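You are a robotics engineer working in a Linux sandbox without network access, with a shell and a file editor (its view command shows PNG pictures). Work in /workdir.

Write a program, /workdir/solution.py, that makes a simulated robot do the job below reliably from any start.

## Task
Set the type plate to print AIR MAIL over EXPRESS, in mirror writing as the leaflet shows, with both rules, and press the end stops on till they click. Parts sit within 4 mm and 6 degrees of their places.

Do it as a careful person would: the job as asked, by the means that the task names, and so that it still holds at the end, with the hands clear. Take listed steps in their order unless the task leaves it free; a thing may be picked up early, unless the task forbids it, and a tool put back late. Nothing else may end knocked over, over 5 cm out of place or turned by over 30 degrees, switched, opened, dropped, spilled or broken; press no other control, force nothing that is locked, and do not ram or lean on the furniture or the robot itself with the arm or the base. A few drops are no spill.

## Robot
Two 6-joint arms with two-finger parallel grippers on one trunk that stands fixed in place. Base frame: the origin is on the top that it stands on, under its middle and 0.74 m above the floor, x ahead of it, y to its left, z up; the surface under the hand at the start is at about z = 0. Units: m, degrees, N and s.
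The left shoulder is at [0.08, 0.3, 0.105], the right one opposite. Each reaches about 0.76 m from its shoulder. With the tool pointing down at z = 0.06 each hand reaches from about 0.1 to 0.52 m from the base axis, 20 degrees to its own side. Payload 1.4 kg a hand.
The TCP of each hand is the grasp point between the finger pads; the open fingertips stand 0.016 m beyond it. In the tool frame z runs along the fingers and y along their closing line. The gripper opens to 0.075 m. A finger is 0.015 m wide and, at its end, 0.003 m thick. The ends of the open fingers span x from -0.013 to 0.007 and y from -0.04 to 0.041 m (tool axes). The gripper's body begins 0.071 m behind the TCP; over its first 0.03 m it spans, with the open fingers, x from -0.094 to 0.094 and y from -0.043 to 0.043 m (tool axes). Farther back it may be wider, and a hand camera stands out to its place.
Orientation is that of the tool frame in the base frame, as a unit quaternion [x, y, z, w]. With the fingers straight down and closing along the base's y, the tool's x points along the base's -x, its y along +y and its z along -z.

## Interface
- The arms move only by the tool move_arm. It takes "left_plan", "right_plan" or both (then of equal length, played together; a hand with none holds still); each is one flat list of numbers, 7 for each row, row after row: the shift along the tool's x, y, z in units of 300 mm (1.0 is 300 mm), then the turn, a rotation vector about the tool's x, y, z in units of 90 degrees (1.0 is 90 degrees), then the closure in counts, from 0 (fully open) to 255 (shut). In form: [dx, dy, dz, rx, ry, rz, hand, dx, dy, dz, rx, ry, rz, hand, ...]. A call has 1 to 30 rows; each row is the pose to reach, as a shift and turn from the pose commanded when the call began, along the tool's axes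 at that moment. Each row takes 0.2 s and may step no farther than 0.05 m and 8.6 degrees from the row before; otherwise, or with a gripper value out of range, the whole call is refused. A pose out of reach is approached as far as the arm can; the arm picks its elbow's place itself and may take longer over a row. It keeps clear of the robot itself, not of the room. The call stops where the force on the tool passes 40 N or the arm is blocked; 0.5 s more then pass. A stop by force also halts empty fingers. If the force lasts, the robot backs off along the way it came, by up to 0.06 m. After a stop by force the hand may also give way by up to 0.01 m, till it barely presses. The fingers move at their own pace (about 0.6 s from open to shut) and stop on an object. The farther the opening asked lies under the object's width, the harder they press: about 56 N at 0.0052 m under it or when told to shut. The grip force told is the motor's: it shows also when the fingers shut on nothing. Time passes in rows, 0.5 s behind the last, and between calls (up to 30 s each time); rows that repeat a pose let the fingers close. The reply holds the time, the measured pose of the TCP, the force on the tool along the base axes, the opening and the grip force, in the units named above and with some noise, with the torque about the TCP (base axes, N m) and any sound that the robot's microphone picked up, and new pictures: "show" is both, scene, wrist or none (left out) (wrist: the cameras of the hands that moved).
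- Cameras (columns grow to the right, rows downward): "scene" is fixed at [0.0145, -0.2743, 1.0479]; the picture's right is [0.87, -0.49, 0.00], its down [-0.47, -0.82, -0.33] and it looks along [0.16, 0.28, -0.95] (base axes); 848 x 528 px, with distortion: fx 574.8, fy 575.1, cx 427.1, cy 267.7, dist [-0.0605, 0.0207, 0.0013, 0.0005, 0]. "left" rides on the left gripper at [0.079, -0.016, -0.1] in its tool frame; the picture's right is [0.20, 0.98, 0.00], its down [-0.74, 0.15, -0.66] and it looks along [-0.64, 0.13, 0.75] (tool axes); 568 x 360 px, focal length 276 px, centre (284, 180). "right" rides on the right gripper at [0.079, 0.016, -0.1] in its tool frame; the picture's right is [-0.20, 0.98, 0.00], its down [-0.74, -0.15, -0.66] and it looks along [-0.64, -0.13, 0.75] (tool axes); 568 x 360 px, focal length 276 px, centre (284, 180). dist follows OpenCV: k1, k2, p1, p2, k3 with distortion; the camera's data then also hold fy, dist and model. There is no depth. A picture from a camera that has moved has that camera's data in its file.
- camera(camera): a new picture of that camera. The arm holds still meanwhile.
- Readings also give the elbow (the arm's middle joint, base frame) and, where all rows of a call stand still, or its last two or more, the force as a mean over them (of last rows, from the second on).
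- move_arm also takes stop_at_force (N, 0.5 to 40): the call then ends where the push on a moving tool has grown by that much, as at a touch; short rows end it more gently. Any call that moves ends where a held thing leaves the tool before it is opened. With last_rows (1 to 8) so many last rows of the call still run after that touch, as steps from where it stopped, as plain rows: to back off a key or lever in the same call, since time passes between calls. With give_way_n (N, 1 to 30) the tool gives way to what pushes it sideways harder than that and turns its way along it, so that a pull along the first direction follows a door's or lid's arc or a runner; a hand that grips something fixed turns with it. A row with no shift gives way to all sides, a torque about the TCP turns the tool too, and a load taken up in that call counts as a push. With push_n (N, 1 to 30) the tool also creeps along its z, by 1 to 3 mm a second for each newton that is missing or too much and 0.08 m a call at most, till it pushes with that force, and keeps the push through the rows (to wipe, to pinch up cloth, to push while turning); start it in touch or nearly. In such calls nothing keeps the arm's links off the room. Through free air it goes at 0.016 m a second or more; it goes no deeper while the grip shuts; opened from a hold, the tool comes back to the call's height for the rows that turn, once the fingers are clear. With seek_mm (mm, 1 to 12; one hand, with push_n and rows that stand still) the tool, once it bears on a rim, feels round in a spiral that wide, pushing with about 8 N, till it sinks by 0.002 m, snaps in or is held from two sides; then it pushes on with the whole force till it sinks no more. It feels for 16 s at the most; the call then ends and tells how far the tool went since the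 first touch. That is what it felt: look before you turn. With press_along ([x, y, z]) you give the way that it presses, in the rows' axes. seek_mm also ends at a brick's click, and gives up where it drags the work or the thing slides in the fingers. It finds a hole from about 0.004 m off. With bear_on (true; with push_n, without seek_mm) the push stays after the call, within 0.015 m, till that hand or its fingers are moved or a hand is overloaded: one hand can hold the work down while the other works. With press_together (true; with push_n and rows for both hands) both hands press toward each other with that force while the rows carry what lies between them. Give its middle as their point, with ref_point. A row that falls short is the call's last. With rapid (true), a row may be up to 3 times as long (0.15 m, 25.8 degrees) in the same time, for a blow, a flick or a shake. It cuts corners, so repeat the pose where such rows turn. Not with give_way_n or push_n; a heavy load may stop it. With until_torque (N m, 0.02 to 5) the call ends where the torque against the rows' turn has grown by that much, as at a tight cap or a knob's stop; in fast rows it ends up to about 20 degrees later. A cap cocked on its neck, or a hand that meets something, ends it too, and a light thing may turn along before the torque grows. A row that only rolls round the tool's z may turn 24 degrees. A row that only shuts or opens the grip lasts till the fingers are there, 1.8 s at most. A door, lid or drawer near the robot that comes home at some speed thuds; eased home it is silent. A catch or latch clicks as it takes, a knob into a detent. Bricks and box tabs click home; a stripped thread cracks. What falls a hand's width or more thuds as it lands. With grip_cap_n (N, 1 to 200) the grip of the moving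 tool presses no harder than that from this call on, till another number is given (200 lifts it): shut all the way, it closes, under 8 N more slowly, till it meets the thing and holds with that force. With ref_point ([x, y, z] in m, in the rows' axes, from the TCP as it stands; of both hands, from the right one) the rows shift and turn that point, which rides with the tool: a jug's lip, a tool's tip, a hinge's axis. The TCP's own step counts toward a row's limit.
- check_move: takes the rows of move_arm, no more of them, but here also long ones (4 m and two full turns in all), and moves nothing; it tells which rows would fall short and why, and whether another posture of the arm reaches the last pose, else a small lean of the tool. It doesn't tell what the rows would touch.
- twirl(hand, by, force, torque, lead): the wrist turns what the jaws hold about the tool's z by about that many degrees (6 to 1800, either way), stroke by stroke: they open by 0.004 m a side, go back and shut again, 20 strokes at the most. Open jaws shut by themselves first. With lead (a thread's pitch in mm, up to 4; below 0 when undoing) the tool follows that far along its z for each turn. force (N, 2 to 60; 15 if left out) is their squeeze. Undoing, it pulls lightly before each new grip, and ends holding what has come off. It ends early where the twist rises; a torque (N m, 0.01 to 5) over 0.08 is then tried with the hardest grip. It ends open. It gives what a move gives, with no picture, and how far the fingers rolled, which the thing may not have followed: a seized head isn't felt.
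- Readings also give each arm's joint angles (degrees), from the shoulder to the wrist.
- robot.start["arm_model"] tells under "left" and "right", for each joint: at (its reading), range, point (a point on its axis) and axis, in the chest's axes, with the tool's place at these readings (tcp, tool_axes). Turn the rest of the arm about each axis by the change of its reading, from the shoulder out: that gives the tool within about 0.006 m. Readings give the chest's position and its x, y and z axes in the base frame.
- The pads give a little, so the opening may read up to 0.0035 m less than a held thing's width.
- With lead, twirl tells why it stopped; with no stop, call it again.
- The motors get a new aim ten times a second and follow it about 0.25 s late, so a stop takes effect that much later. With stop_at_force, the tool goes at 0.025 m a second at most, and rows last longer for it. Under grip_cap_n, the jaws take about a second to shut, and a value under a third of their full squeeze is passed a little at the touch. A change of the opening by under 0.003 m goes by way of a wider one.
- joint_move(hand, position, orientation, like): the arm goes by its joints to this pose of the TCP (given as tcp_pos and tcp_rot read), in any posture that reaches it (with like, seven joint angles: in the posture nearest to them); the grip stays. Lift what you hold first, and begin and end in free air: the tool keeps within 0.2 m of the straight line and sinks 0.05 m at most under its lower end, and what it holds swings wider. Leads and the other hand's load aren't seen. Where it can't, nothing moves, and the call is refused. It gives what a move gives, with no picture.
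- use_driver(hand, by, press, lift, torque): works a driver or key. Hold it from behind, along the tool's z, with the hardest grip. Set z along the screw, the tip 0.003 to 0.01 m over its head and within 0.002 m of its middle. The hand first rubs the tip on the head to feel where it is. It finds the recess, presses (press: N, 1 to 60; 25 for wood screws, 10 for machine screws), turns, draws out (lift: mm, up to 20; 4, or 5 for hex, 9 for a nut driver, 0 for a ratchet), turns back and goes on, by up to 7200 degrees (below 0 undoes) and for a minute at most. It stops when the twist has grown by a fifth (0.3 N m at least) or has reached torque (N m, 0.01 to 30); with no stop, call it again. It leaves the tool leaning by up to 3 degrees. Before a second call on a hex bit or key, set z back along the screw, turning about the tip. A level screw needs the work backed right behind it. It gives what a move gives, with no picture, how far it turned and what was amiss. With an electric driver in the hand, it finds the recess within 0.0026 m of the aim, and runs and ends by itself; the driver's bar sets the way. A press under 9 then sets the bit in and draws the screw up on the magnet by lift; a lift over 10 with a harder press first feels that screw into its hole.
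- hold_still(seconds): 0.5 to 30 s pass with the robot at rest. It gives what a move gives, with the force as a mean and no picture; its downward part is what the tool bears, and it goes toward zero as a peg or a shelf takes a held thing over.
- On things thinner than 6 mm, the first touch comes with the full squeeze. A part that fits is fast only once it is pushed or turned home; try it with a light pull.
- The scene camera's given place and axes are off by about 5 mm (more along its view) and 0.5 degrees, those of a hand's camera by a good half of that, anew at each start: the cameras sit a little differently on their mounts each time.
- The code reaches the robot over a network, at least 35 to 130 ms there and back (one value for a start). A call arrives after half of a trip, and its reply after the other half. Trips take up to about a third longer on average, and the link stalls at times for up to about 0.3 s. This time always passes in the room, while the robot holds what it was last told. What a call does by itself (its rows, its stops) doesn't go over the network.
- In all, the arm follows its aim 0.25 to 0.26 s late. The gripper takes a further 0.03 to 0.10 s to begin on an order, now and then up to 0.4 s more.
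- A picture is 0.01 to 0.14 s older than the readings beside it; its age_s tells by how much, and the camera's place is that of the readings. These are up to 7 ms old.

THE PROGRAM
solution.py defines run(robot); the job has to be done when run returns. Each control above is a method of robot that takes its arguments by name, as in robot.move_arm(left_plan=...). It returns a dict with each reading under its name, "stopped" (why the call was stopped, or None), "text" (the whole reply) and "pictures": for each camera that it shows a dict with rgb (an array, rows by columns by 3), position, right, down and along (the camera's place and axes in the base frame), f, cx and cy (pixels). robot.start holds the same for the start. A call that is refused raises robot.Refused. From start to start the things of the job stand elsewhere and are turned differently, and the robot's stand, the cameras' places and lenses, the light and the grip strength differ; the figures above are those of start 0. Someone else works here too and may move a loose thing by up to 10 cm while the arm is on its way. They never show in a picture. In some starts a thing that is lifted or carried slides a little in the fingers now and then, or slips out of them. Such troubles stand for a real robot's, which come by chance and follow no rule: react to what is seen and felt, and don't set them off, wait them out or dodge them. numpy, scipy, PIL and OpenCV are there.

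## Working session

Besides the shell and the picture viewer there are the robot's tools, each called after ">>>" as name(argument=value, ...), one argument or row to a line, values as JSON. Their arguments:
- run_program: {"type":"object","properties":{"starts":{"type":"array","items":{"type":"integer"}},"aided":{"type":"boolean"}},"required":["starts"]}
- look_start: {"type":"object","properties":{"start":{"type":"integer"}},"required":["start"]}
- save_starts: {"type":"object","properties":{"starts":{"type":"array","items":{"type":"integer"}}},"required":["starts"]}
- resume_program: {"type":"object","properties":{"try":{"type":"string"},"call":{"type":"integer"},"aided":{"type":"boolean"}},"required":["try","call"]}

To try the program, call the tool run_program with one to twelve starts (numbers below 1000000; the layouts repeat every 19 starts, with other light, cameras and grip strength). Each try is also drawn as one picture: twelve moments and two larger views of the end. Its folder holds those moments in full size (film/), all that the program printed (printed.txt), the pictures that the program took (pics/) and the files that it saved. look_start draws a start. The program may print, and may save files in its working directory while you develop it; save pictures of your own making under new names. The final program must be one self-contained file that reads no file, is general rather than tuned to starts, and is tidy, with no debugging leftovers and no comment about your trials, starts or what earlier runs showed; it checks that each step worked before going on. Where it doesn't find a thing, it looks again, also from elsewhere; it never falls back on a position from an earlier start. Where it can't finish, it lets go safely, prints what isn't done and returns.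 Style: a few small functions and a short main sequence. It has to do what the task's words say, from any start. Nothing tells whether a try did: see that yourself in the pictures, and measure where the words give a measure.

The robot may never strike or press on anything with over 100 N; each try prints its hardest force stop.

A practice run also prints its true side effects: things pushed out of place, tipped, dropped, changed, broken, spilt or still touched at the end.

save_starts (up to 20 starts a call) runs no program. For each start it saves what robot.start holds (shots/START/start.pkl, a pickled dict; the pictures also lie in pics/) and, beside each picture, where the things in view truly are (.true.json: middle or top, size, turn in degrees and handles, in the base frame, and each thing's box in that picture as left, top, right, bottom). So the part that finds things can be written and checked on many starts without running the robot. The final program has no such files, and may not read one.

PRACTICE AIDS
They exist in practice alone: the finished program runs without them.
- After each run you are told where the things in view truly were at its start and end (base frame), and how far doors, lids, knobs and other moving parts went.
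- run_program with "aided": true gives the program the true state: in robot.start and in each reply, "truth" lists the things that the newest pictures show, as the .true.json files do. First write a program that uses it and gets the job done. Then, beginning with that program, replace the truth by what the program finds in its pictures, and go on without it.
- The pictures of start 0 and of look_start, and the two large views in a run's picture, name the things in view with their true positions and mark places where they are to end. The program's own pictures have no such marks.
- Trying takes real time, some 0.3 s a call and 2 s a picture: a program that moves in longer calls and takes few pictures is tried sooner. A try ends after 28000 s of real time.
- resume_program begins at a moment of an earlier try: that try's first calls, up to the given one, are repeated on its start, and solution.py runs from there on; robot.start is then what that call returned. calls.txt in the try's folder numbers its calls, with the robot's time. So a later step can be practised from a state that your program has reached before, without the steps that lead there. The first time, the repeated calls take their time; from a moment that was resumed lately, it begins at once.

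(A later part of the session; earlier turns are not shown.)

```bash
cd /workdir && cat src/h_bench.py src/i_plan.py
```

```text
# ---------------------------------------------------------------- the map of the table

AREA_CENTRE, AREA_HALF, CELL = np.array([0.3, 0.0]), 0.8, 5 * MM
IN_SIGHT = np.array([0.005] * 3 + [0.04] * 3)
ROUGHLY = 3 * IN_SIGHT
AREA_SHAPE = (round(2 * AREA_HALF / CELL) + 1,) * 2


def map_value(grid, points):
    cells = np.clip(np.round((points[..., :2] - AREA_CENTRE + AREA_HALF) / CELL).astype(int), 0, AREA_SHAPE[0] - 1)
    return grid[cells[..., 1], cells[..., 0]]


def distance_from(mask):
    """Each cell's distance from a region of the map; negative inside it."""
    return (ndimage.distance_transform_edt(~mask) - ndimage.distance_transform_edt(mask)) * CELL if mask.any() else 1.0 + mask


def is_bare(view, part):
    """Whether the picture shows the table where this part should be."""
    pixels = view.project(apply(part.frame, part.shape.corners * [0.6, 0.6, 0.4] + UP * 6 * MM))
    pixels = np.linspace(pixels, pixels[::-1], 7)
    clear = sample(view.clear, pixels) > 0.99
    return clear.mean() > 0.5 and is_green(sample(view.rgb, pixels))[clear].mean() > 0.8


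class Bench:
    """What is known of the table: the plate, the parts set in it, the loose parts, free ground and tall things."""

    def __init__(self):
        self.plate, self.way_round, self.placed, self.parts = None, 0, [], []
        self.known, self.green, self.white = np.zeros((3,) + AREA_SHAPE, bool)
        self.free_room = self.tall_room = self.table_room = None
        self.failures, self.dropped = [], False

    def note_plate(self, view):
        """Find the plate in the fixed camera's view; once the hands have seen it, only a clear shift near by counts."""
        centre, half = (self.plate[:3, 3], 0.26) if self.way_round else (AREA_CENTRE, 0.55)
        rough, score = find_plate(view, centre, half)
        if score < 1.5:
            return False
        frame = self.fit_outline(view, nearest_half_turn(rough, self.plate) if self.way_round else rough, ON_TABLE, (8, 5, 3))
        if self.way_round and (np.abs(untwist(inv(self.plate) @ frame)) < [10 * MM] * 3 + [3 * DEG] * 3).all():
            return False
        self.plate = frame
        return True

    def fit_outline(self, view, rough, leeway, reaches):
        return fit_edges(view.silhouettes().without(self.placed_hulls(rough)), plate_outline, rough, leeway, reaches).frame

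    def seek_plate(self, view):
        """The best fit of the plate near its place on the map and, while it is empty, also the other way round."""
        rough = find_plate(view, self.plate[:3, 3], 0.25, yaw_of(self.plate) + YAWS[:5] - YAWS[2])[0]
        outline = self.fit_outline(view, rough, ROUGHLY, (48, 32, 24, 16, 16, 10, 6, 3))
        steps = np.arange(-20, 21, 5) if self.placed else (0, -4, 4)
        shifts = [shift(x * MM, y * MM) for x, y in itertools.product(steps, steps)]
        return [max((self.fit_plate(view, guess @ offset, ROUGHLY) for offset in shifts), key=lambda fit: fit.hits)
                for guess in [outline] + [outline @ HALF_TURN] * (not self.placed)]

    def fit_plate(self, view, guess, leeway):
        """Fit the plate by those of its edges that its parts leave in sight, and by the nearer letters."""
        eye = apply(inv(guess), view.camera[:3, 3])
        rows = plate_edges(eye)
        rows = [rows[sample(view.without(self.placed_hulls(guess), 3).clear, view.project(apply(guess, rows[:, :3]))) > 0.99]]
        for part in self.placed:
            if part.kind in GLYPHS and unit(eye - part.place - UP * RELIEF)[2] > 0.5:
                ink = part.shape.edges(eye - part.place)
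                rows.append(ink[(ink[:, 9:] == RED).all(1)][::3] + np.r_[part.place, np.zeros(9)])
        return fit_edges(view, lambda _: np.vstack(rows), guess, leeway, (7, 5, 3, 2))

    def note_ground(self, view):
        """Map the bare table, where it ends, and the white boards that stand on it."""
        plan = Plan(view, AREA_CENTRE, AREA_HALF, CELL, 0.0)
        self.known |= plan.clear
        self.green[plan.clear] = plan.green[plan.clear]
        self.white[plan.clear] = (~plan.green & ~plan.warm & (plan.bright > 140))[plan.clear]
        nearest = tuple(ndimage.distance_transform_edt(~self.known, return_distances=False, return_indices=True))
        table = np.uint8(self.green[nearest])
        if self.plate is not None:
            corners = apply(self.plate, box(*PLATE_HALF + 25 * MM, 0, 0))[:4, :2]
            cv2.fillConvexPoly(table, np.int32((corners - plan.origin) / CELL), 1)
        beyond = cv2.morphologyEx(1 - table, cv2.MORPH_OPEN, cv2.getStructuringElement(cv2.MORPH_ELLIPSE, (11, 11))) > 0
        white, boards = np.uint8(self.white & beyond), np.zeros(AREA_SHAPE, np.uint8)
        for outline in cv2.findContours(cv2.dilate(white, np.ones((3, 3))), cv2.RETR_EXTERNAL, cv2.CHAIN_APPROX_SIMPLE)[0]:
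            if cv2.contourArea(outline) * CELL ** 2 > 0.006:
                cv2.fillConvexPoly(boards, cv2.convexHull(outline), 1)
        self.tall_room, self.table_room = distance_from(beyond & (boards > 0)[nearest]), distance_from(beyond)
        self.free_room = distance_from(~ndimage.median_filter(self.green, 3))

    def note_parts(self, view, centre, half):
        """Bring the loose parts round this point up to date; returns those that were seen."""
        if self.plate is not None:
            view = view.without([apply(self.plate, PLATE_HULL)] + self.placed_hulls(self.plate), 0)
        seen = []
        for found in find_parts(view, centre, half):
            found.seen_close = view.pixel_size(found.place) < MM and unit(view.camera[:3, 3] - found.place)[2] > 0.6
            part = next((part for part in self.parts if part.matches(found)), found)
            if part is found:
                self.parts.append(found)
            else:
                part.merge(found)
            seen.append(part)
        self.parts = [part for part in self.parts if (part in seen or not is_bare(view, part)) and not self.overlaps(part)]
        return [part for part in seen if part in self.parts]

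    def find_strays(self, view):
        """The blocks that have fallen on the plate."""
        view, foot = view.without(self.placed_hulls(self.plate)), PLATE_FLOOR + 2 * MM
        found = find_blocks(view, Plan(view, self.plate[:3, 3], 0.13, 2 * MM, foot + 0.6 * BODY), foot)
        return [part for part in found if box_distance(part.place, self.plate, PLATE_HULL) < 5 * MM]

    def overlaps(self, part):
        """Whether the plate, a rule or the foot of an arm is where this part seemed to be."""
        boxes = [(rule.frame, rule.shape.hull) for rule in self.parts if rule.kind == "rule" and part.kind != "rule"]
        boxes += [(self.plate, PLATE_HULL)] * (self.plate is not None)
        boxes += [(shift(*arm_root(side)[:2]), ARM_FOOT) for side in SIDES.values()]
        return any(box_distance(part.place, frame, hull) < 8 * MM for frame, hull in boxes)

    def forget(self, part):
        self.parts = [other for other in self.parts if other is not part]

    def placed_hulls(self, plate):
        return [apply(plate @ part.frame, part.shape.hull) for part in self.placed]

    def room(self, points, but=None):
        """Distance from these points to all that lies on the table."""
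        boxes = [(part.frame, part.shape.hull) for part in self.parts if part is not but] + [(self.plate, PLATE_HULL)]
        boxes += [(self.plate @ part.frame, part.shape.hull) for part in self.placed]
        return np.min([box_distance(points, frame, hull) for frame, hull in boxes], 0)

    def free_frames(self, kind):
        """Poses on the bare table, twelve yaws for each spot, and the room that a part would have in them."""
        spots = np.mgrid[0.12:0.66:0.045, -0.54:0.55:0.045].reshape(2, -1).T
        spots = spots[map_value(self.free_room, spots) > 30 * MM]
        frames = np.array([[flat_pose(*spot, yaw) for yaw in YAWS[::6]] for spot in spots]).reshape(-1, 12, 4, 4)
        points = apply(frames, SHAPES[kind].outline)
        room = np.minimum(map_value(self.free_room, points), self.room(points)).min(-1)
        keep = room.max(1) > 18 * MM
        return frames[keep], room[keep]
# ---------------------------------------------------------------- choosing grips and paths

HOVER, TIP_HEIGHT, FINGER_GAP = 50 * MM, 11 * MM, 8 * MM
REGRIP_COST, TOO_COSTLY, FAR = 1.0, 20.0, 0.6
LEANS = (-30, -15, 0, 15, 25, 35, 45, 50, 54)
ROLL, ROLLING_GRIPS = 72 * DEG, [(0, 42), (0, 50), (180, -30), (180, -22)]
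SKEWS = np.radians([0, -15, 15, -28, 28, -40, 40])
PAD = np.array([[7, 0, -20], [7, 0, 16], [-5.5, 0, 16], [-37.4, 0, -20]]) * MM
# Balls round the hand, in the tool frame; points of the right hand, and how far they keep from a post of the robot.
HAND_POINTS = np.array([[0, 0, 0], [-30, 0, -40], [85, 0, -112], [-40, 0, -85]]) * MM
HAND_RADII = np.array([28, 45, 35, 58]) * MM
POST_POINTS = np.array([[0, 0, 0], [-30, 0, -40], [105, 23, -107], [-28, 0, -80]]) * MM
POST_DISTANCES = np.array([75, 80, 66, 130]) * MM
HAND_FLANKS = np.array(list(itertools.product(range(-90, 107, 28), (-44, 44), (-76, -105)))) * MM
BOARD_SLOPE, TUCKED_REACH = 0.15, 0.29
RAKE_POINTS = np.array(list(itertools.product(range(-80, 81, 10), (-5, 5), (0, 23)))) * MM
RAKE_GAP, RAKE_HEIGHT, STROKES = 12 * MM, 6 * MM, np.array([50, 75, 100, 140, 190]) * MM


@dataclass(eq=False)
class Grip:
    """The tool's pose in the frame of a part, the width held, and whether it serves to "set", "roll" or "rake"."""
    tool: np.ndarray
    width: float
    cost: float = 0.0
    use: str = None
    middle: np.ndarray = None

    def swing(self, skew):
        """How a part moves that lies askew between the pads when they shut."""
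        return shift(*self.middle) @ flat_pose(0, 0, skew) @ shift(*-self.middle)

    def opening(self, skew):
        return self.width + 2 * FINGER_GAP + 30 * MM * np.tan(np.abs(skew))


@dataclass
class Move:
    """A pick; the part is then set in the plate, rolled over, used as a rake, or put on the table for a new grip."""
    cost: float
    arm: Arm
    part: Part
    frame: np.ndarray
    grip: Grip
    skew: float
    goal: np.ndarray
    use: str
    toppled: bool

    def tool(self, frame):
        """Where the hand takes the part from this pose."""
        return frame @ self.grip.swing(self.skew) @ self.grip.tool


def pad_pose(lean):
    """Tool pose at which the pads lie over the middle of a part, their tips above the rim of a channel."""
    tool = tool_pose((0, 0, 0), 0, lean)
    outline = apply(tool, np.linspace(PAD[:-1], PAD[1:], 40).reshape(-1, 3))
    height = TIP_HEIGHT - outline[:, 2].min()
    touching = outline[outline[:, 2] + height <= BODY, 0]
    return shift(-(touching.min() + touching.max()) / 2, 0, height) @ tool


@lru_cache(maxsize=None)
def grips_for(kind):
    """A rule is set held off its middle, so that the camera sees one end; a block, a little away from its neighbour."""
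    grips, shape, block = [], SHAPES[kind], kind in BLOCK_KINDS
    offsets = (-30, -68, 68) if kind == "rule" else (0,)
    for quarter, lean, offset in itertools.product(range(0, 4, 1 if block else 2), LEANS, offsets):
        side = flat_pose(0, 0, quarter * np.pi / 2)
        middle = apply(side, [(offset - 6 * (block and lean > 45)) * MM, 0, 0]) - [3 * MM * (block and quarter % 2 == 0), 0, 0]
        cost = 0.3 * ((lean - 12) / 30) ** 2 + 0.8 * (lean > 45) + 0.6 * (offset != offsets[0])
        sets = quarter % 2 == 0 and offset == offsets[0] and 15 * block <= lean <= (45 if kind == "rule" else 35)
        use = "set" if sets else "rake" if (quarter, lean, offset) == (0, 35, -68) else None
        grips.append(Grip(shift(*middle) @ side @ pad_pose(lean * DEG), 2 * shape.half[1 - quarter % 2], cost, use, middle))
    for heading, lean in ROLLING_GRIPS * block:
        tool = tool_pose(UP * shape.height / 2, heading * DEG, lean * DEG) @ shift(-1 * MM, 0, -14 * MM)
        grips.append(Grip(tool, 2 * shape.half[1], 0.4, "roll", np.zeros(3)))
    return grips


def tipped(kind):
    """Pose of a part that has been rolled forward so far that it falls on its next face."""
    frame = pose(turn((0, ROLL, 0)))
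    return raised(frame, -apply(frame, SHAPES[kind].corners)[:, 2].min())


def drawn_back(tools, height):
    """Raised by that much and, where the fingers lean far forward, also backed off, so as to stay within reach."""
    tools = raised(tools, height)
    tools[..., :2, 3] -= 0.5 * height * tools[..., :2, 2] * (tools[..., 2:3, 2] > -np.cos(40 * DEG))
    return tools


def squeeze(room, comfort):
    """A cost that is nought with comfortable room, one with none, and grows fast beyond."""
    return np.clip(1 - room / comfort, 0, None) ** 3


def arm_balls(side, tools, joints):
    """Middles and radii of balls round the hand, the wrist's motor and the forearm."""
    swing, pitch = joints[..., 0], joints[..., 1:4].sum(-1)
    outward = np.stack([np.cos(swing) * np.sin(pitch), np.sin(swing) * np.sin(pitch), np.cos(pitch)], -1)
    wrist = apply(tools, -(TOOL_OFFSET @ TOOL_AXES)[None])
    forearm = wrist + (arm_root(side) - wrist) * [[0.2, 0.2, 0], [0.4, 0.4, 0]]
    points = np.concatenate([apply(tools, HAND_POINTS), wrist + 0.06 * outward[..., None, :], forearm], -2)
    return points, np.append(HAND_RADII, [0.04] * 3)


def board_room(bench, points, radii):
    """Distance of some balls from the boards, which lean backward."""
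    return (map_value(bench.tall_room, points) + BOARD_SLOPE * points[..., 2] - radii).min(-1)


def post_distances(side, points):
    """Distances from the arm's own axis, from the trunk and, less some room, from the other arm's axis."""
    posts = (arm_root(side), 0), (np.zeros(3), 0), (arm_root(-side), 30 * MM)
    return np.min([np.linalg.norm((points - post)[..., :2], axis=-1) - more for post, more in posts], 0)


def pose_cost(arm, bench, tools, board_comfort=30 * MM, edge_cost=1.5):
    """How near a stack of tool poses comes to the joints' limits, the robot itself, the boards and the table's edge."""
    joints = arm.calibration.joints(tools)
    cost = np.where(joint_room(joints) < 1.5 * DEG, 1e3, 3 * squeeze(joint_room(joints), 16 * DEG))
    posts = post_distances(arm.side, apply(tools, POST_POINTS * [1, -arm.side, 1])) - POST_DISTANCES
    points, radii = arm_balls(arm.side, tools, joints)
    if arm.held:
        load = apply(tools @ arm.hold, arm.held.shape.outline)
        posts = np.concatenate([posts, post_distances(arm.side, load) - 55 * MM], -1)
        points, radii = np.concatenate([points, load], -2), np.append(radii, np.zeros(load.shape[-2]))
    overhang = np.minimum(radii - map_value(bench.table_room, points), post_distances(arm.side, points) + radii - TUCKED_REACH)
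    cost += edge_cost * np.clip(overhang.max(-1) / (30 * MM), 0, 1)
    return cost + 3 * squeeze(posts.min(-1), 25 * MM) + 3 * squeeze(board_room(bench, points, radii), board_comfort)


def grip_cost(arm, bench, frames, grip, but=None, skews=0.0, in_plate=False):
    """Cost of holding a part so, in each of a stack of poses, and of lifting it from there."""
    tools = frames @ grip.tool
    cost = grip.cost + np.maximum(pose_cost(arm, bench, tools), pose_cost(arm, bench, drawn_back(tools, HOVER)))
    for tool, penalty in [failure for other, *failure in bench.failures if other is arm]:
        alike = (tools[..., :3, :3] * tool[:3, :3]).sum((-1, -2)) > 1 + 2 * np.cos(8 * DEG)
        cost += penalty * (alike & (np.linalg.norm(tools[..., :3, 3] - tool[:3, 3], axis=-1) < 18 * MM))
    camera = apply(tools, np.array([[75, 0, -100]]) * MM)
    cost += 3 * squeeze(np.minimum(bench.room(camera, but), camera[..., 2])[..., 0] - 22 * MM, 12 * MM)
    if in_plate:
        return cost
    across = np.multiply.outer(grip.opening(skews) / 2 + 3 * MM, [[0, 1, 0], [0, -1, 0]] * 3)
    fingers = across + np.repeat([[0, 0, 12], [-15, 0, 0], [-35, 0, -20]], 2, 0) * MM
    return cost + 3 * squeeze(bench.room(apply(tools, fingers), but).min(-1) - 7 * MM, 8 * MM)


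def picking_costs(arm, bench, part, grip):
    """Cost of a grip for each frame in which the part looks the same, and for each skew."""
    skews = SKEWS[:{"rule": None, "stop": 1}.get(part.kind, 3)]
    frames, halfway = (part.alike()[:, None] @ [grip.swing(share * skew) for skew in skews] for share in (1, 0.5))
    swept = bench.room(apply(np.array([frames, halfway]), part.shape.outline), part).min((0, -1))
    return grip_cost(arm, bench, frames, grip, part, skews) + (skews != 0) * (0.5 + 3 * np.abs(skews) + 5 * squeeze(swept, 20 * MM))


def last_move(bench, arm, grip, kind, use, aim):
    """Cost and goal of the move that sets a part in a slot, rakes another one near with it, or rolls it over."""
    if grip.use != use:
        return np.inf, None
    if use == "set":
        return grip_cost(arm, bench, bench.plate @ aim[None], grip, in_plate=True)[0], bench.plate @ aim
    if use == "rake":
        return plan_stroke(arm, bench, aim, grip)[:2]
    frames, room = bench.free_frames(kind)
    goals = frames @ shift(-10 * MM) @ tipped(kind)
    cost = grip_cost(arm, bench, goals, grip) + lying_cost(bench, frames, room)
    return cost.min(), goals.reshape(-1, 4, 4)[cost.argmin()]


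def plan_move(bench, arms, parts, use, aim):
    """The first move on the cheapest way of one of these like parts to its last move, with up to two regrips."""
    kind = parts[0].kind
    ways = [(arm, grip) for arm in arms for grip in grips_for(kind)]
    ending, goals = zip(*[last_move(bench, arm, grip, kind, use, aim) for arm, grip in ways])
    ending = np.array(ending)
    picking = [np.array([picking_costs(arm, bench, part, grip) for arm, grip in ways]) for part in parts]
    staging, spots = np.full(len(ways), np.inf), [None] * len(ways)
    direct = ending + (np.inf if parts[0].astray else 0)
    if min((costs[..., 0].min(1) + direct).min() for costs in picking) > ending.min() + REGRIP_COST:
        staging, spots = staging_costs(bench, ways, kind, ending)
    moves = []
    for part, costs in zip(parts, picking):
        regrip = staging + REGRIP_COST * (1 + part.regrips)
        total = costs + regrip[:, None, None]
        total[..., 0] = costs[..., 0] + np.minimum(direct, regrip)[:, None]
        way, alike, skew = np.unravel_index(total.argmin(), total.shape)
        arm, grip = ways[way]
        end = (goals[way], use) if skew == 0 and direct[way] <= regrip[way] else (spots[way], None)
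        moves.append(Move(total.min(), arm, part, part.alike()[alike], grip, SKEWS[skew], *end, use == "roll"))
    return min(moves, key=lambda move: move.cost)


def lying_cost(bench, frames, room):
    return 2 * squeeze(room - 15 * MM, 25 * MM) + 0.3 * np.linalg.norm(frames[..., :2, 3] - bench.plate[:2, 3], axis=-1)


def staging_costs(bench, ways, kind, ending):
    """For each way to hold a part: the cost of going on by way of a spot on the table, and the best spot."""
    frames, room = bench.free_frames(kind)
    if not len(frames):
        return np.full(len(ways), np.inf), [None] * len(ways)
    holding = np.array([grip_cost(arm, bench, frames, grip) for arm, grip in ways])
    lying = lying_cost(bench, frames, room)
    onward = ending
    for _ in range(2):
        value = (holding + onward[:, None, None]).min(0)
        value = np.min([np.roll(value, 12 * k // SHAPES[kind].turns, 1) for k in range(SHAPES[kind].turns)], 0)
        via = (holding + lying + value).reshape(len(ways), -1)
        onward = np.minimum(ending, via.min(1) + REGRIP_COST)
    return via.min(1), frames.reshape(-1, 4, 4)[via.argmin(1)]


def swept(part, point, way):
    """Where a part ends that is pushed along this way at a point: a block squares up, a rule swings about its far end."""
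    before, heading = 2.1 * (part.place - point), np.arctan2(way[1], way[0])
    swing = wrap(heading - yaw_of(part.frame), np.pi / 2)
    if part.kind == "rule":
        swing = np.angle(complex(*(before - way)[:2]) / complex(*before[:2]))
    return shift(*point + way) @ flat_pose(0, 0, swing) @ shift(*-point) @ part.frame


def raking_frames(part, point, way):
    """Poses of a rule that lies on its side behind a point of a part, face toward it, its end sloping down."""
    behind = min(((point - apply(part.frame, part.shape.outline)) @ unit(way)).max(), 17 * MM)
    start = flat_pose(*point[:2], np.arctan2(way[1], way[0])) @ shift(-behind - RAKE_GAP, 0, RAKE_HEIGHT)
    frames = []
    for side, slope, beyond in itertools.product((1, -1), np.radians([18, 24, 30]), (10 * MM, 18 * MM)):
        rotation = turn(UP * side * np.pi / 2) @ turn((0, slope, 0)) @ turn((side * 84 * DEG, 0, 0))
        frames.append(start @ pose(rotation, (0, side * beyond, 0)) @ shift(-80 * MM, side * 5 * MM, -BODY))
    return frames


def reach_cost(arms, bench, part, frames):
    """How hard a part is to pick in each of these poses, with a slope toward the robot where it cannot be picked."""
    alike = frames[..., None, :, :] @ inv(part.frame) @ part.alike()
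    picking = np.min([grip_cost(arm, bench, alike, grip, part) for arm in arms for grip in grips_for(part.kind)], (0, -1))
    distance = np.min([np.linalg.norm(frames[..., :3, 3] - arm_root(arm.side), axis=-1) for arm in arms], 0)
    return np.minimum(picking, 8) + 40 * np.maximum(distance - FAR, 0)


def out_of_reach(arms, bench, parts):
    """Those of these parts that lie too far off for any grip, the nearest first."""
    costs = [(reach_cost(arms, bench, part, part.frame), part) for part in parts]
    return [part for cost, part in sorted(costs, key=lambda pair: pair[0]) if cost > 9]


def plan_stroke(arm, bench, part, grip):
    """The best stroke to sweep a part nearer: its cost, the rule's first pose, its way, and where the part ends."""
    ends = apply(part.frame, np.outer([-1, 1], [55 * MM * (part.kind == "rule"), 0, 0]))
    point = min(ends, key=lambda end: np.linalg.norm(end - arm_root(arm.side)))
    headings = polar(arm.side, shift(*point))[0] + np.radians(range(-80, 81, 10))
    ways = np.array([turn(UP * heading) @ (-length, 0, 0) for heading in headings for length in STROKES])
    shares = np.linspace(0, 1, 7)
    path = np.array([[swept(part, point, share * way) for way in ways] for share in shares[1:]])
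    outline = apply(path, part.shape.outline)
    room = np.minimum(bench.room(outline, part), map_value(bench.table_room, outline) - 20 * MM).min((0, -1))
    cost = 0.5 * reach_cost([arm], bench, part, path[-1]) + 6 * squeeze(room, 20 * MM)
    rakes = np.array([raking_frames(part, point, way) for way in ways])
    stroke = np.array([[shift(*share * (way + RAKE_GAP * unit(way))) for way in ways] for share in shares])[:, :, None] @ rakes
    points = np.concatenate([apply(stroke, RAKE_POINTS), apply(stroke @ grip.tool, HAND_FLANKS)], -2)
    room = np.minimum(bench.room(points, part).min(0), box_distance(points[0], part.frame, part.shape.hull)).min(-1)
    cost = cost[:, None] + 6 * squeeze(room, 16 * MM) + grip_cost(arm, bench, stroke[::3], grip, in_plate=True).max(0)
    way, rake = np.unravel_index(cost.argmin(), cost.shape)
    return cost.min(), rakes[way, rake], ways[way] + RAKE_GAP * unit(ways[way]), path[-1, way]


def polar(side, tool):
    """A tool pose as swing, radius, height, heading against the swing, and tilt."""
    out = tool[:3, 3] - arm_root(side)
    swing, heading = np.arctan2(out[1], out[0]), yaw_of(tool @ np.diag([-1.0, 1, -1, 1]))
    tilt = turn_vector(turn(-UP * heading) @ tool[:3, :3] @ np.diag([-1.0, 1, -1]))
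    return np.array([swing, np.hypot(*out[:2]), tool[2, 3], wrap(heading - swing), *tilt])


def from_polar(side, numbers):
    swing, radius, height, heading = numbers[:4]
    place = arm_root(side) * [1, 1, 0] + [radius * np.cos(swing), radius * np.sin(swing), height]
    return pose(turn(UP * (swing + heading)) @ turn(numbers[4:]) @ np.diag([-1.0, 1, -1]), place)


def follow(arm, route):
    """Closely spaced poses along a route that is given in polar numbers, raised where the load would swing low."""
    poses = []
    for a, b in zip(route, route[1:]):
        change = b - a
        length = np.linalg.norm(change[:3] * [max(a[1], b[1]), 1, 1])
        count = int(max(length / (29 * MM), np.linalg.norm([change[0] + change[3], *change[4:]]) / (7.2 * DEG))) + 1
        poses += [from_polar(arm.side, a + change * (k + 1) / count) for k in range(count)]
    poses = np.array(poses)
    if arm.held:
        poses[:-1, 2, 3] += np.maximum(HOVER - apply(poses[:-1] @ arm.hold, arm.held.shape.hull)[..., 2].min(-1), 0)
    return poses


def plan_path(arm, bench, goal):
    """Poses round the arm's axis to the goal, drawn in or out for the swing as far as it takes to keep clear."""
    first, last = polar(arm.side, arm.tool), polar(arm.side, goal)
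    paths = [follow(arm, [first, last])]
    if pose_cost(arm, bench, paths[0], 90 * MM).max() < 0.3:
        return paths[0]
    for radius, shares in itertools.product((0.225, 0.28, 0.34, 0.42), ([0, 1], [0, 0.7], [0.3, 1], [0.3, 0.7])):
        corners = first + np.outer(shares, last - first)
        corners[:, 1], corners[:, 5] = radius, corners[:, 5].clip(-30 * DEG, 0)
        paths.append(follow(arm, [first, *corners, last]))
    return min(paths, key=lambda path: (pose_cost(arm, bench, path) + 0.3 * pose_cost(arm, bench, path, 90 * MM) + 0.08).sum())


def plan_look(arm, bench, point, height, aside=0.0, back=0.0):
    """Cost and pose for a steep look at a point, if possible turned aside and drawn back by that much."""
    swing = polar(arm.side, shift(*point))[0]
    options = np.array(list(itertools.product(np.radians(range(-105, 106, 15)), np.radians([-20, 0, 15, 30, 45]),
                                              (0, 0.04, 0.08, 0.13, 0.18))))
    tools = np.array([tool_pose(point, swing + heading, lean) for heading, lean, _ in options])
    tools[:, :2, 3] -= options[:, 2:] * np.column_stack([np.cos(swing + options[:, 0]), np.sin(swing + options[:, 0])])
    tools[:, 2, 3] = height
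    cost = pose_cost(arm, bench, tools, edge_cost=9) + np.abs(options - [aside, 0, back]) @ [0.4, 0.6, 6]
    return cost.min(), tools[cost.argmin()]


def tucked_pose(side, swing):
    return from_polar(side, [swing, 0.225, 0.14, 0, 0, -25 * DEG, 0])


def parking_swing(arm, bench, widest=75 * DEG):
    """How far the tucked arm can swing outward before it nears a board or wall."""
    swings = arm.side * np.arange(0, widest + DEG, 5 * DEG)
    tools = np.array([tucked_pose(arm.side, swing) for swing in swings])
    room = board_room(bench, *arm_balls(arm.side, tools, inverse(arm.side, tools)))
    return swings[max(0, np.cumprod(room > 50 * MM).sum() - 1)]
```

```bash
cd /workdir && cat src/j_hand.py
```

```text
# ---------------------------------------------------------------- looking, picking and setting

TRAVEL_HEIGHT = 75 * MM
NUDGES = np.array([[0, 0], [0, 0], [0, 0.7], [0, -0.7], [0, 0], [-1, 0], [1, 0], [-1, 1], [1, -1], [-1, -1], [1, 1]]) * MM
PLATE_LOOKS = [(0.11, 0, 0.04), (0.09, 35 * DEG, 0.04), (0.08, -35 * DEG, 0.04), (0.13, 15 * DEG, 0.08), (0.1, -15 * DEG, 0)]
EXACT = np.array([0.3 * MM] * 3 + [0.1 * DEG] * 3)


class Setback(Exception):
    """A step has not worked; the job goes on from a fresh look."""


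class Hopeless(Exception):
    """A step cannot be done."""


def between_pads(seen, planned):
    """Pose of a part in the tool frame once the pads have centred and squared it."""
    change = untwist(seen @ inv(planned))
    frame = pose(turn(change[3:] * [0, 1, 0]) @ planned[:3, :3], seen[:3, 3])
    frame[1, 3] = planned[1, 3]
    return frame


class Setter(Arm):
    """An arm that looks at, picks, carries and sets parts."""

    def __init__(self, robot, name, bench):
        super().__init__(robot, name)
        self.bench = bench
        self.parked = self.calibrated = False
        self.held = self.hold = self.grasp = self.width = self.plate = None

    @property
    def holding(self):
        return self.read("opening") > min(self.width, 2 * self.held.shape.half.min()) - 5 * MM

    def check(self, fine, trouble):
        if not fine:
            raise Setback(trouble)

    def lift(self):
        if self.tool[2, 3] < TRAVEL_HEIGHT - 10 * MM:
            self.rise(TRAVEL_HEIGHT + 5 * MM - self.tool[2, 3], step=10 * MM)
        if self.adrift:
            self.anchor()

    def travel(self, goal, look=True):
        self.parked = False
        self.lift()
        self.check(self.move(*plan_path(self, self.bench, goal), rest=2 * look, look=look), "the way is blocked")

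    def tuck(self, swing):
        """Draw the hand in toward the arm's axis and swing it there."""
        now = polar(self.side, self.tool)[0]
        self.travel(tucked_pose(self.side, np.clip(now * self.side, -50 * DEG, np.pi) * self.side), look=False)
        self.travel(tucked_pose(self.side, swing), look=False)

    def park(self):
        if not self.parked:
            self.tuck(parking_swing(self, self.bench))
            self.parked = True

    def look_at(self, point, height, aside=0.0, back=0.0):
        """Take a steep look at a point, if that is within reach."""
        cost, tool = plan_look(self, self.bench, point, height, aside, back)
        if cost < 3:
            self.travel(tool)
        return cost < 3

    def reaches(self, tool):
        """Whether the hand gets down to this pose without meeting the robot, with a little to spare."""
        nearer = shift(*unit((arm_root(self.side) - tool[:3, 3]) * [1, 1, 0]) * 4 * MM) @ tool
        return not any(self.falls_short(*plan_path(self, self.bench, drawn_back(tool, HOVER))[::-3][::-1], tool, nearer)[-3:])

    def take_plate(self, fit):
        """Correct the arm's calibration, or else the map, by a fit of the plate, and keep the plate as this hand sees it."""
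        trace("plate", self, fit.hits, fit.share, fit.least_share, untwist(inv(self.bench.plate) @ fit.frame))
        if fit.hits < 16 or fit.share < 0.5 or fit.least_share < 0.3:
            self.calibrated = False
            raise Setback("the plate is not where it was")
        seen = inv(self.tool) @ fit.frame
        self.calibration.learn(self.joints, fit, self.bench.plate, EXACT)
        self.plate = self.tool @ seen
        self.bench.plate = levelled(self.plate)

    def table_view(self):
        """The present view without the held part."""
        return self.view().without([apply(self.tool @ self.hold, self.held.shape.hull)] if self.held else [])

    def see_plate(self):
        self.take_plate(self.bench.fit_plate(self.table_view(), self.bench.plate, IN_SIGHT / [1, 1, 1, 2, 2, 2]))

    def search_plate(self):
        """Look for the plate near its place on the map; while it is empty, weigh which way round it lies."""
        bench, fits = self.bench, self.bench.seek_plate(self.view())
        trace("way round", self, [(fit.hits, round(float(fit.share), 2)) for fit in fits])
        if max(fit.share for fit in fits) < 0.8:
            return False
        bench.way_round += fits[0].hits - fits[-1].hits
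        if bench.way_round < 0:
            bench.plate, bench.way_round, fits = bench.plate @ HALF_TURN, -bench.way_round, fits[::-1]
        self.take_plate(fits[0])
        return True

    def calibrate(self):
        """Learn the arm's errors from three good looks at the plate."""
        good = 0
        for height, aside, back in PLATE_LOOKS:
            good += good < 3 and self.look_at(self.bench.plate[:3, 3], height, aside, back) and self.search_plate()
        self.check(good >= 2, "the plate is not where it was")
        self.calibrated = True

    def strays_from(self, point, *look):
        if not self.look_at(point, *look):
            return []
        self.see_plate()
        return self.bench.find_strays(self.view())

    def find_stray(self):
        """Look at the plate from several sides for a block that has fallen on it, then at that block from above."""
        for look in PLATE_LOOKS[:3]:
            for stray in self.strays_from(self.bench.plate[:3, 3], *look):
                for part in self.strays_from(stray.place, 0.085, look[1], 0.02):
                    self.bench.parts = [other for other in self.bench.parts if not other.matches(part)]
                    return part
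        return None

    def doubt_calibration(self):
        self.calibration.covariance, self.calibrated = self.calibration.prior, False

    def see_parts(self, point, half=0.13):
        """Bring the map up to date from the present picture; returns the parts seen."""
        return self.bench.note_parts(self.table_view(), point, half)

    def inspect(self, point, aside=0.0):
        """Look at the table round this point from near by; returns the parts seen."""
        return self.see_parts(point, 0.2) if self.look_at(point, 0.07, aside) else []

    def see_part(self, part, reaches):
        """Refine the pose of a part on the table, and learn from it how the hand stands to the table."""
        if part.astray:
            return False
        fit = fit_edges(self.table_view(), part.shape.edges, part.frame, IN_SIGHT, reaches)
        trace("part", self, part, fit.hits, fit.share, untwist(inv(part.frame) @ fit.frame))
        if fit.share < 0.55:
            return False
        seen = inv(self.tool) @ fit.frame
        self.calibration.learn(self.joints, fit, levelled(fit.frame), [0.01, 0.01, (1 if part.kind in GLYPHS else 5) * MM, DEG, DEG, 0.1])
        frame = fit_edges(self.table_view(), part.shape.edges, levelled(self.tool @ seen), ON_TABLE, (4, 3, 2)).frame
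        part.frame = flat_pose(*frame[:2, 3], yaw_of(part.frame if part.kind == "stop" else frame))
        return True

    def view_of(self, frame, plate):
        """The present view without the set parts that stand before this pose."""
        view = self.view()
        eye = view.camera[:2, 3]
        nearest = np.linalg.norm(frame[:2, 3] - eye) - 8 * MM
        return view.without([hull for hull in self.bench.placed_hulls(plate) if np.linalg.norm(hull.mean(0)[:2] - eye) < nearest])

    def see_held(self, widely=False):
        """Follow the part in the fingers, at the distance from the camera that it had at the grip; whether it has stayed."""
        self.check(self.holding, "the part has slipped out")
        frame, grasp = self.tool @ self.hold, self.tool @ self.grasp
        view = self.view_of(frame, self.bench.plate)
        sight, closing = unit(apply(inv(frame), view.camera[:3, 3]) - UP * BODY), self.hold[1, :3]
        across = np.cross(sight, closing)
        leeway = np.diag(np.r_[0, 0, 0, 0.005 + 0.005 * np.abs(closing)] ** 2)
        leeway[:3, :3] = sum(np.outer(way, way) for way in (3 * MM * across, 0.3 * MM * sight, 0.7 * MM * closing))
        fits = [fit_edges(view, self.held.shape.edges, grasp, leeway, (5, 3, 2), frame @ shift(*across * slide * MM))
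                for slide in ((0, -3, 3, -6, 6, -9, 9) if widely else (0,))]
        fit = max(fits, key=lambda fit: fit.hits if fit is not fits[0] else 1.3 * fit.hits + 3)
        self.hold = inv(self.tool) @ fit.frame
        trace("held", self, [fit.hits for fit in fits], fit.share, untwist(inv(self.grasp) @ self.hold))
        return np.linalg.norm((self.hold - self.grasp)[:3, 3]) < 4 * MM and (fit.share > 0.25 or not widely)

    def recognise(self, part):
        """Make sure that the part under the hand is the one expected; whether its outline fits."""
        kind = part.kind
        self.see_parts(part.place)
        self.check(part in self.bench.parts and part.kind == kind, "the part is not the one expected")
        return self.see_part(part, (10, 6, 4, 2))

    def approach(self, move):
        """Hover over a part and make sure that it is the one expected, lying as expected."""
        part, part.frame = move.part, move.frame
        self.travel(drawn_back(move.tool(part.frame), HOVER))
        if part.astray:
            return
        if not self.recognise(part) and not move.toppled:
            if part not in self.inspect(part.place):
                self.bench.forget(part)
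            raise Setback("the part is not where it was")
        change = untwist(inv(move.frame) @ part.frame)
        self.check(np.linalg.norm(change[:2]) < 20 * MM and abs(change[5]) < 12 * DEG, "the part lies otherwise")

    def descend(self, move):
        """Bring the open fingers round the part by sight; the pose of a toppled one is known only roughly."""
        for height in (17 * MM, 0, 0, 0, 0):
            target = drawn_back(move.tool(move.part.frame), height)
            self.check(self.move(target, step=10 * MM, rest=2, look=True), "the way down is blocked")
            self.check(self.see_part(move.part, (8, 4, 3, 2)) or move.toppled, "the part has moved")
            if (np.abs(self.tool - move.tool(move.part.frame))[:3, 3] < 2.5 * MM).all():
                return
        self.check(move.part.astray, "the hand does not get to the part")

    def pick(self, move):
        part, grip = move.part, move.grip
        opening = grip.opening(move.skew) + 10 * MM * part.astray
        self.open_to(opening)
        self.approach(move)
        self.descend(move)
        self.hold = self.grasp = between_pads(inv(self.tool) @ part.frame @ grip.swing(move.skew), inv(grip.tool))
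        trace("grasp", self, untwist(grip.tool @ self.grasp))
        self.grip(0)
        trace("grip", self, 1000 * (self.read("opening") - grip.width))
        self.width = self.read("opening") + MM
        if abs(self.width - grip.width) > (14 if move.toppled else 3) * MM:
            self.grip(opening)
            raise Setback("the grip has missed")
        self.held = part
        self.bench.forget(part)
        self.send([drawn_back(self.command, HOVER)], step=15 * MM, rest=1, look=True)
        self.see_held(widely=True)

    def let_go(self):
        """Open a little, so as to touch no neighbour, and draw back."""
        self.grip(self.width + 9 * MM)
        part, self.held = self.held, None
        self.rise(22 * MM, step=11 * MM)
        self.open_to(FULL_OPENING)
        self.rise(8 * MM, rest=3, look=True)
        return part

    def put_down(self, spot):
        self.travel(drawn_back(spot @ inv(self.hold), HOVER))
        self.see_held(widely=True)
        self.move(raised(spot @ inv(self.hold), 8 * MM))
        self.move(raised(spot @ inv(self.hold), -3 * MM), step=4 * MM)
        self.held.put_at(levelled(self.tool @ self.hold))
        self.held.regrips += 1
        self.bench.parts.append(self.held)
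        self.let_go()

    def roll_over(self, spot):
        """Put the held part down on an edge, so that it falls on its next face, and see what shows then."""
        part = self.held
        self.put_down(spot)
        self.bench.forget(part)
        self.inspect(spot[:3, 3] * [1, 1, 0])

    def seek_part(self, part):
        """Fit a part that may lie a little way from its place on the map."""
        view, steps = self.table_view(), (0, -12 * MM, 12 * MM)
        guesses = [part.frame @ shift(x, y) for x, y in itertools.product(steps, steps)]
        fit = max((fit_edges(view, part.shape.edges, guess, ON_TABLE, (8, 5, 3, 2)) for guess in guesses), key=lambda fit: fit.hits)
        trace("seek", self, part, fit.hits, fit.share, untwist(inv(part.frame) @ fit.frame))
        self.check(fit.hits > 15 and fit.share > 0.55, "the part is not where it was")
        part.frame = levelled(fit.frame)
        self.see_part(part, (4, 3, 2))

    def rake(self, part):
        """Lower the end of the held rule behind a part that no grip reaches, and sweep the part nearer."""
        grip = Grip(inv(self.hold), self.width)
        for _ in range(2):
            cost, start, way, end = plan_stroke(self, self.bench, part, grip)
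            trace("plan", self, cost, start, way * 1000, end)
            self.check(cost < TOO_COSTLY, "the part is out of reach")
            self.travel(shift(*unit(way)[:2] * 70 * MM, 55 * MM) @ start @ grip.tool)
            self.move(self.tool, rest=3, look=True)
            self.check(self.see_held(widely=True), "the rule has slid in the fingers")
            planned = part.place
            self.seek_part(part)
        start, end = shift(*part.place - planned) @ [start, end]
        stroke = [raised(start, height * MM) for height in (45, 20, 8, 2, 0)]
        for frame in stroke + [shift(*share * way) @ start for share in (0.25, 0.5, 0.75, 1, 0.9)]:
            if not self.move(frame @ grip.tool, step=4 * MM, rest=1, look=True):
                break
            trace("stroke", self, (apply(self.tool @ self.hold, (.08, 0, .02)) - apply(frame, (.08, 0, .02))) * 1000, self.read("wrist_force"))
        self.rise(60 * MM, step=10 * MM)
        part.put_at(end)
        part.seen_close = False

    def lay_aside(self):
        """Put what the hand still holds down on a free spot."""
        if self.holding:
            frames, room = self.bench.free_frames(self.held.kind)
            cost = grip_cost(self, self.bench, frames, Grip(inv(self.hold), self.width))
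            self.put_down(frames.reshape(-1, 4, 4)[(cost + lying_cost(self.bench, frames, room)).argmin()])
        else:
            self.held, self.bench.dropped = None, True
        self.grip(FULL_OPENING)

    def miss(self, target):
        """How far the held part is seen to be from a pose on the plate."""
        high = target[2, 3] > PLATE_FLOOR + RELIEF
        if high or self.held.kind != "stop":
            self.check(self.see_held(widely=high), "the part has slid in the fingers")
        self.see_plate()
        return untwist(inv(self.plate @ target) @ self.tool @ self.hold)

    def bring(self, target, step=10 * MM):
        self.move(self.plate @ target @ inv(self.hold), step=step, rest=2, look=True)
        return self.miss(target)

    def aim(self, target, tolerance):
        """Bring the held part to a pose over the plate by sight; False if it rests on something."""
        for _ in range(6):
            miss = self.bring(target)
            trace("aim", self, miss)
            if (np.abs(miss) < tolerance).all() or miss[2] > 5 * MM:
                break
        return miss[2] < 5 * MM

    def sink(self, entry):
        """Lower the held block or rule into its channel; whether it is down."""
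        length = self.held.shape.half[0]
        along = 0.8 * MM if self.held.kind == "rule" else 2 * MM
        height = (12.5 if self.held.kind == "rule" else 11) * MM
        if not self.aim(raised(entry, height), [along, 0.8 * MM, 2 * MM, 0.03, 0.03, min(0.025, 0.6 * MM / length)]):
            return False
        self.rise(-height - 7 * MM, step=2 * MM, look=True)
        miss = self.miss(entry)
        trace("sunk", self, miss, self.read("wrist_force"))
        return miss[2] + abs(miss[4]) * length < 4 * MM

    def close_up(self, slot):
        """Slide the held block along its channel till it lies against its neighbour."""
        self.rise(6 * MM, look=True)
        for _ in range(5):
            miss = self.miss(slot)
            trace("slide", self, miss, self.read("wrist_force"))
            if miss[0] > -1.0 * MM:
                return
            self.send([shift(*self.plate[:3, 0] * (2 * MM - miss[0])) @ self.command], step=2 * MM, rest=1, look=True)

    def press_on(self, slot):
        """Lower the held end stop over its pin and press it home; whether it clicked."""
        if not self.aim(raised(slot, 17 * MM), [1.2 * MM, 1.2 * MM, 2.5 * MM, 0.03, 0.03, 1]):
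            return False
        above_tip = self.bring(raised(slot, 5 * MM), 2 * MM)[2] + 5 * MM - PIN_HEIGHT
        trace("stop down", self, self.miss(slot), self.read("wrist_force"))
        if above_tip > -3 * MM:
            self.correct_range(above_tip if above_tip < 4 * MM else 0)
            return False
        for force in (22, 32):
            self.send([], rest=5, push_n=force, seek_mm=2, press_along=(self.tool[:3, :3].T @ -UP).tolist(), look=True)
            trace("stop pressed", self, "snap" in self.reply["text"], self.miss(slot), self.read("wrist_force"))
            if "snap" in self.reply["text"]:
                return True
        return False

    def correct_range(self, too_high):
        """A touch has shown the held part to be lower than it seems: it lies farther along the line of sight."""
        sight = self.hold[:3, 3] - self.mount[:3, 3]
        farther = shift(*sight * too_high / -(self.tool[2, :3] @ sight))
        self.hold, self.grasp = farther @ self.hold, farther @ self.grasp

    def entry(self, slot):
        """Where the held part goes down: a block leaves a gap to its neighbour."""
        if self.held.kind not in BLOCK_KINDS:
            return slot
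        line = [part.place[0] - PITCH for part in self.bench.placed if abs(part.place[1] - slot[1, 3]) < 10 * MM]
        return shift(min(line + [slot[0, 3]]) - 5 * MM, *slot[1:3, 3])

    def set_in(self, slot):
        entry = self.entry(slot)
        self.travel(raised(self.bench.plate @ entry @ inv(self.hold), HOVER - 5 * MM))
        self.miss(raised(entry, HOVER))
        seat = self.press_on if self.held.kind == "stop" else self.sink
        for nudge in NUDGES[:5 if self.held.kind in BLOCK_KINDS else None]:
            self.aim(raised(entry, 27 * MM), [2 * MM, 2 * MM, 3 * MM, 1, 1, 1])
            if seat(entry @ shift(*nudge)):
                break
            self.rise(20 * MM, step=8 * MM)
        else:
            raise Setback("the part does not go in")
        if self.held.kind in BLOCK_KINDS:
            self.close_up(slot)
        self.held.frame = slot
        self.bench.placed.append(self.let_go())
```

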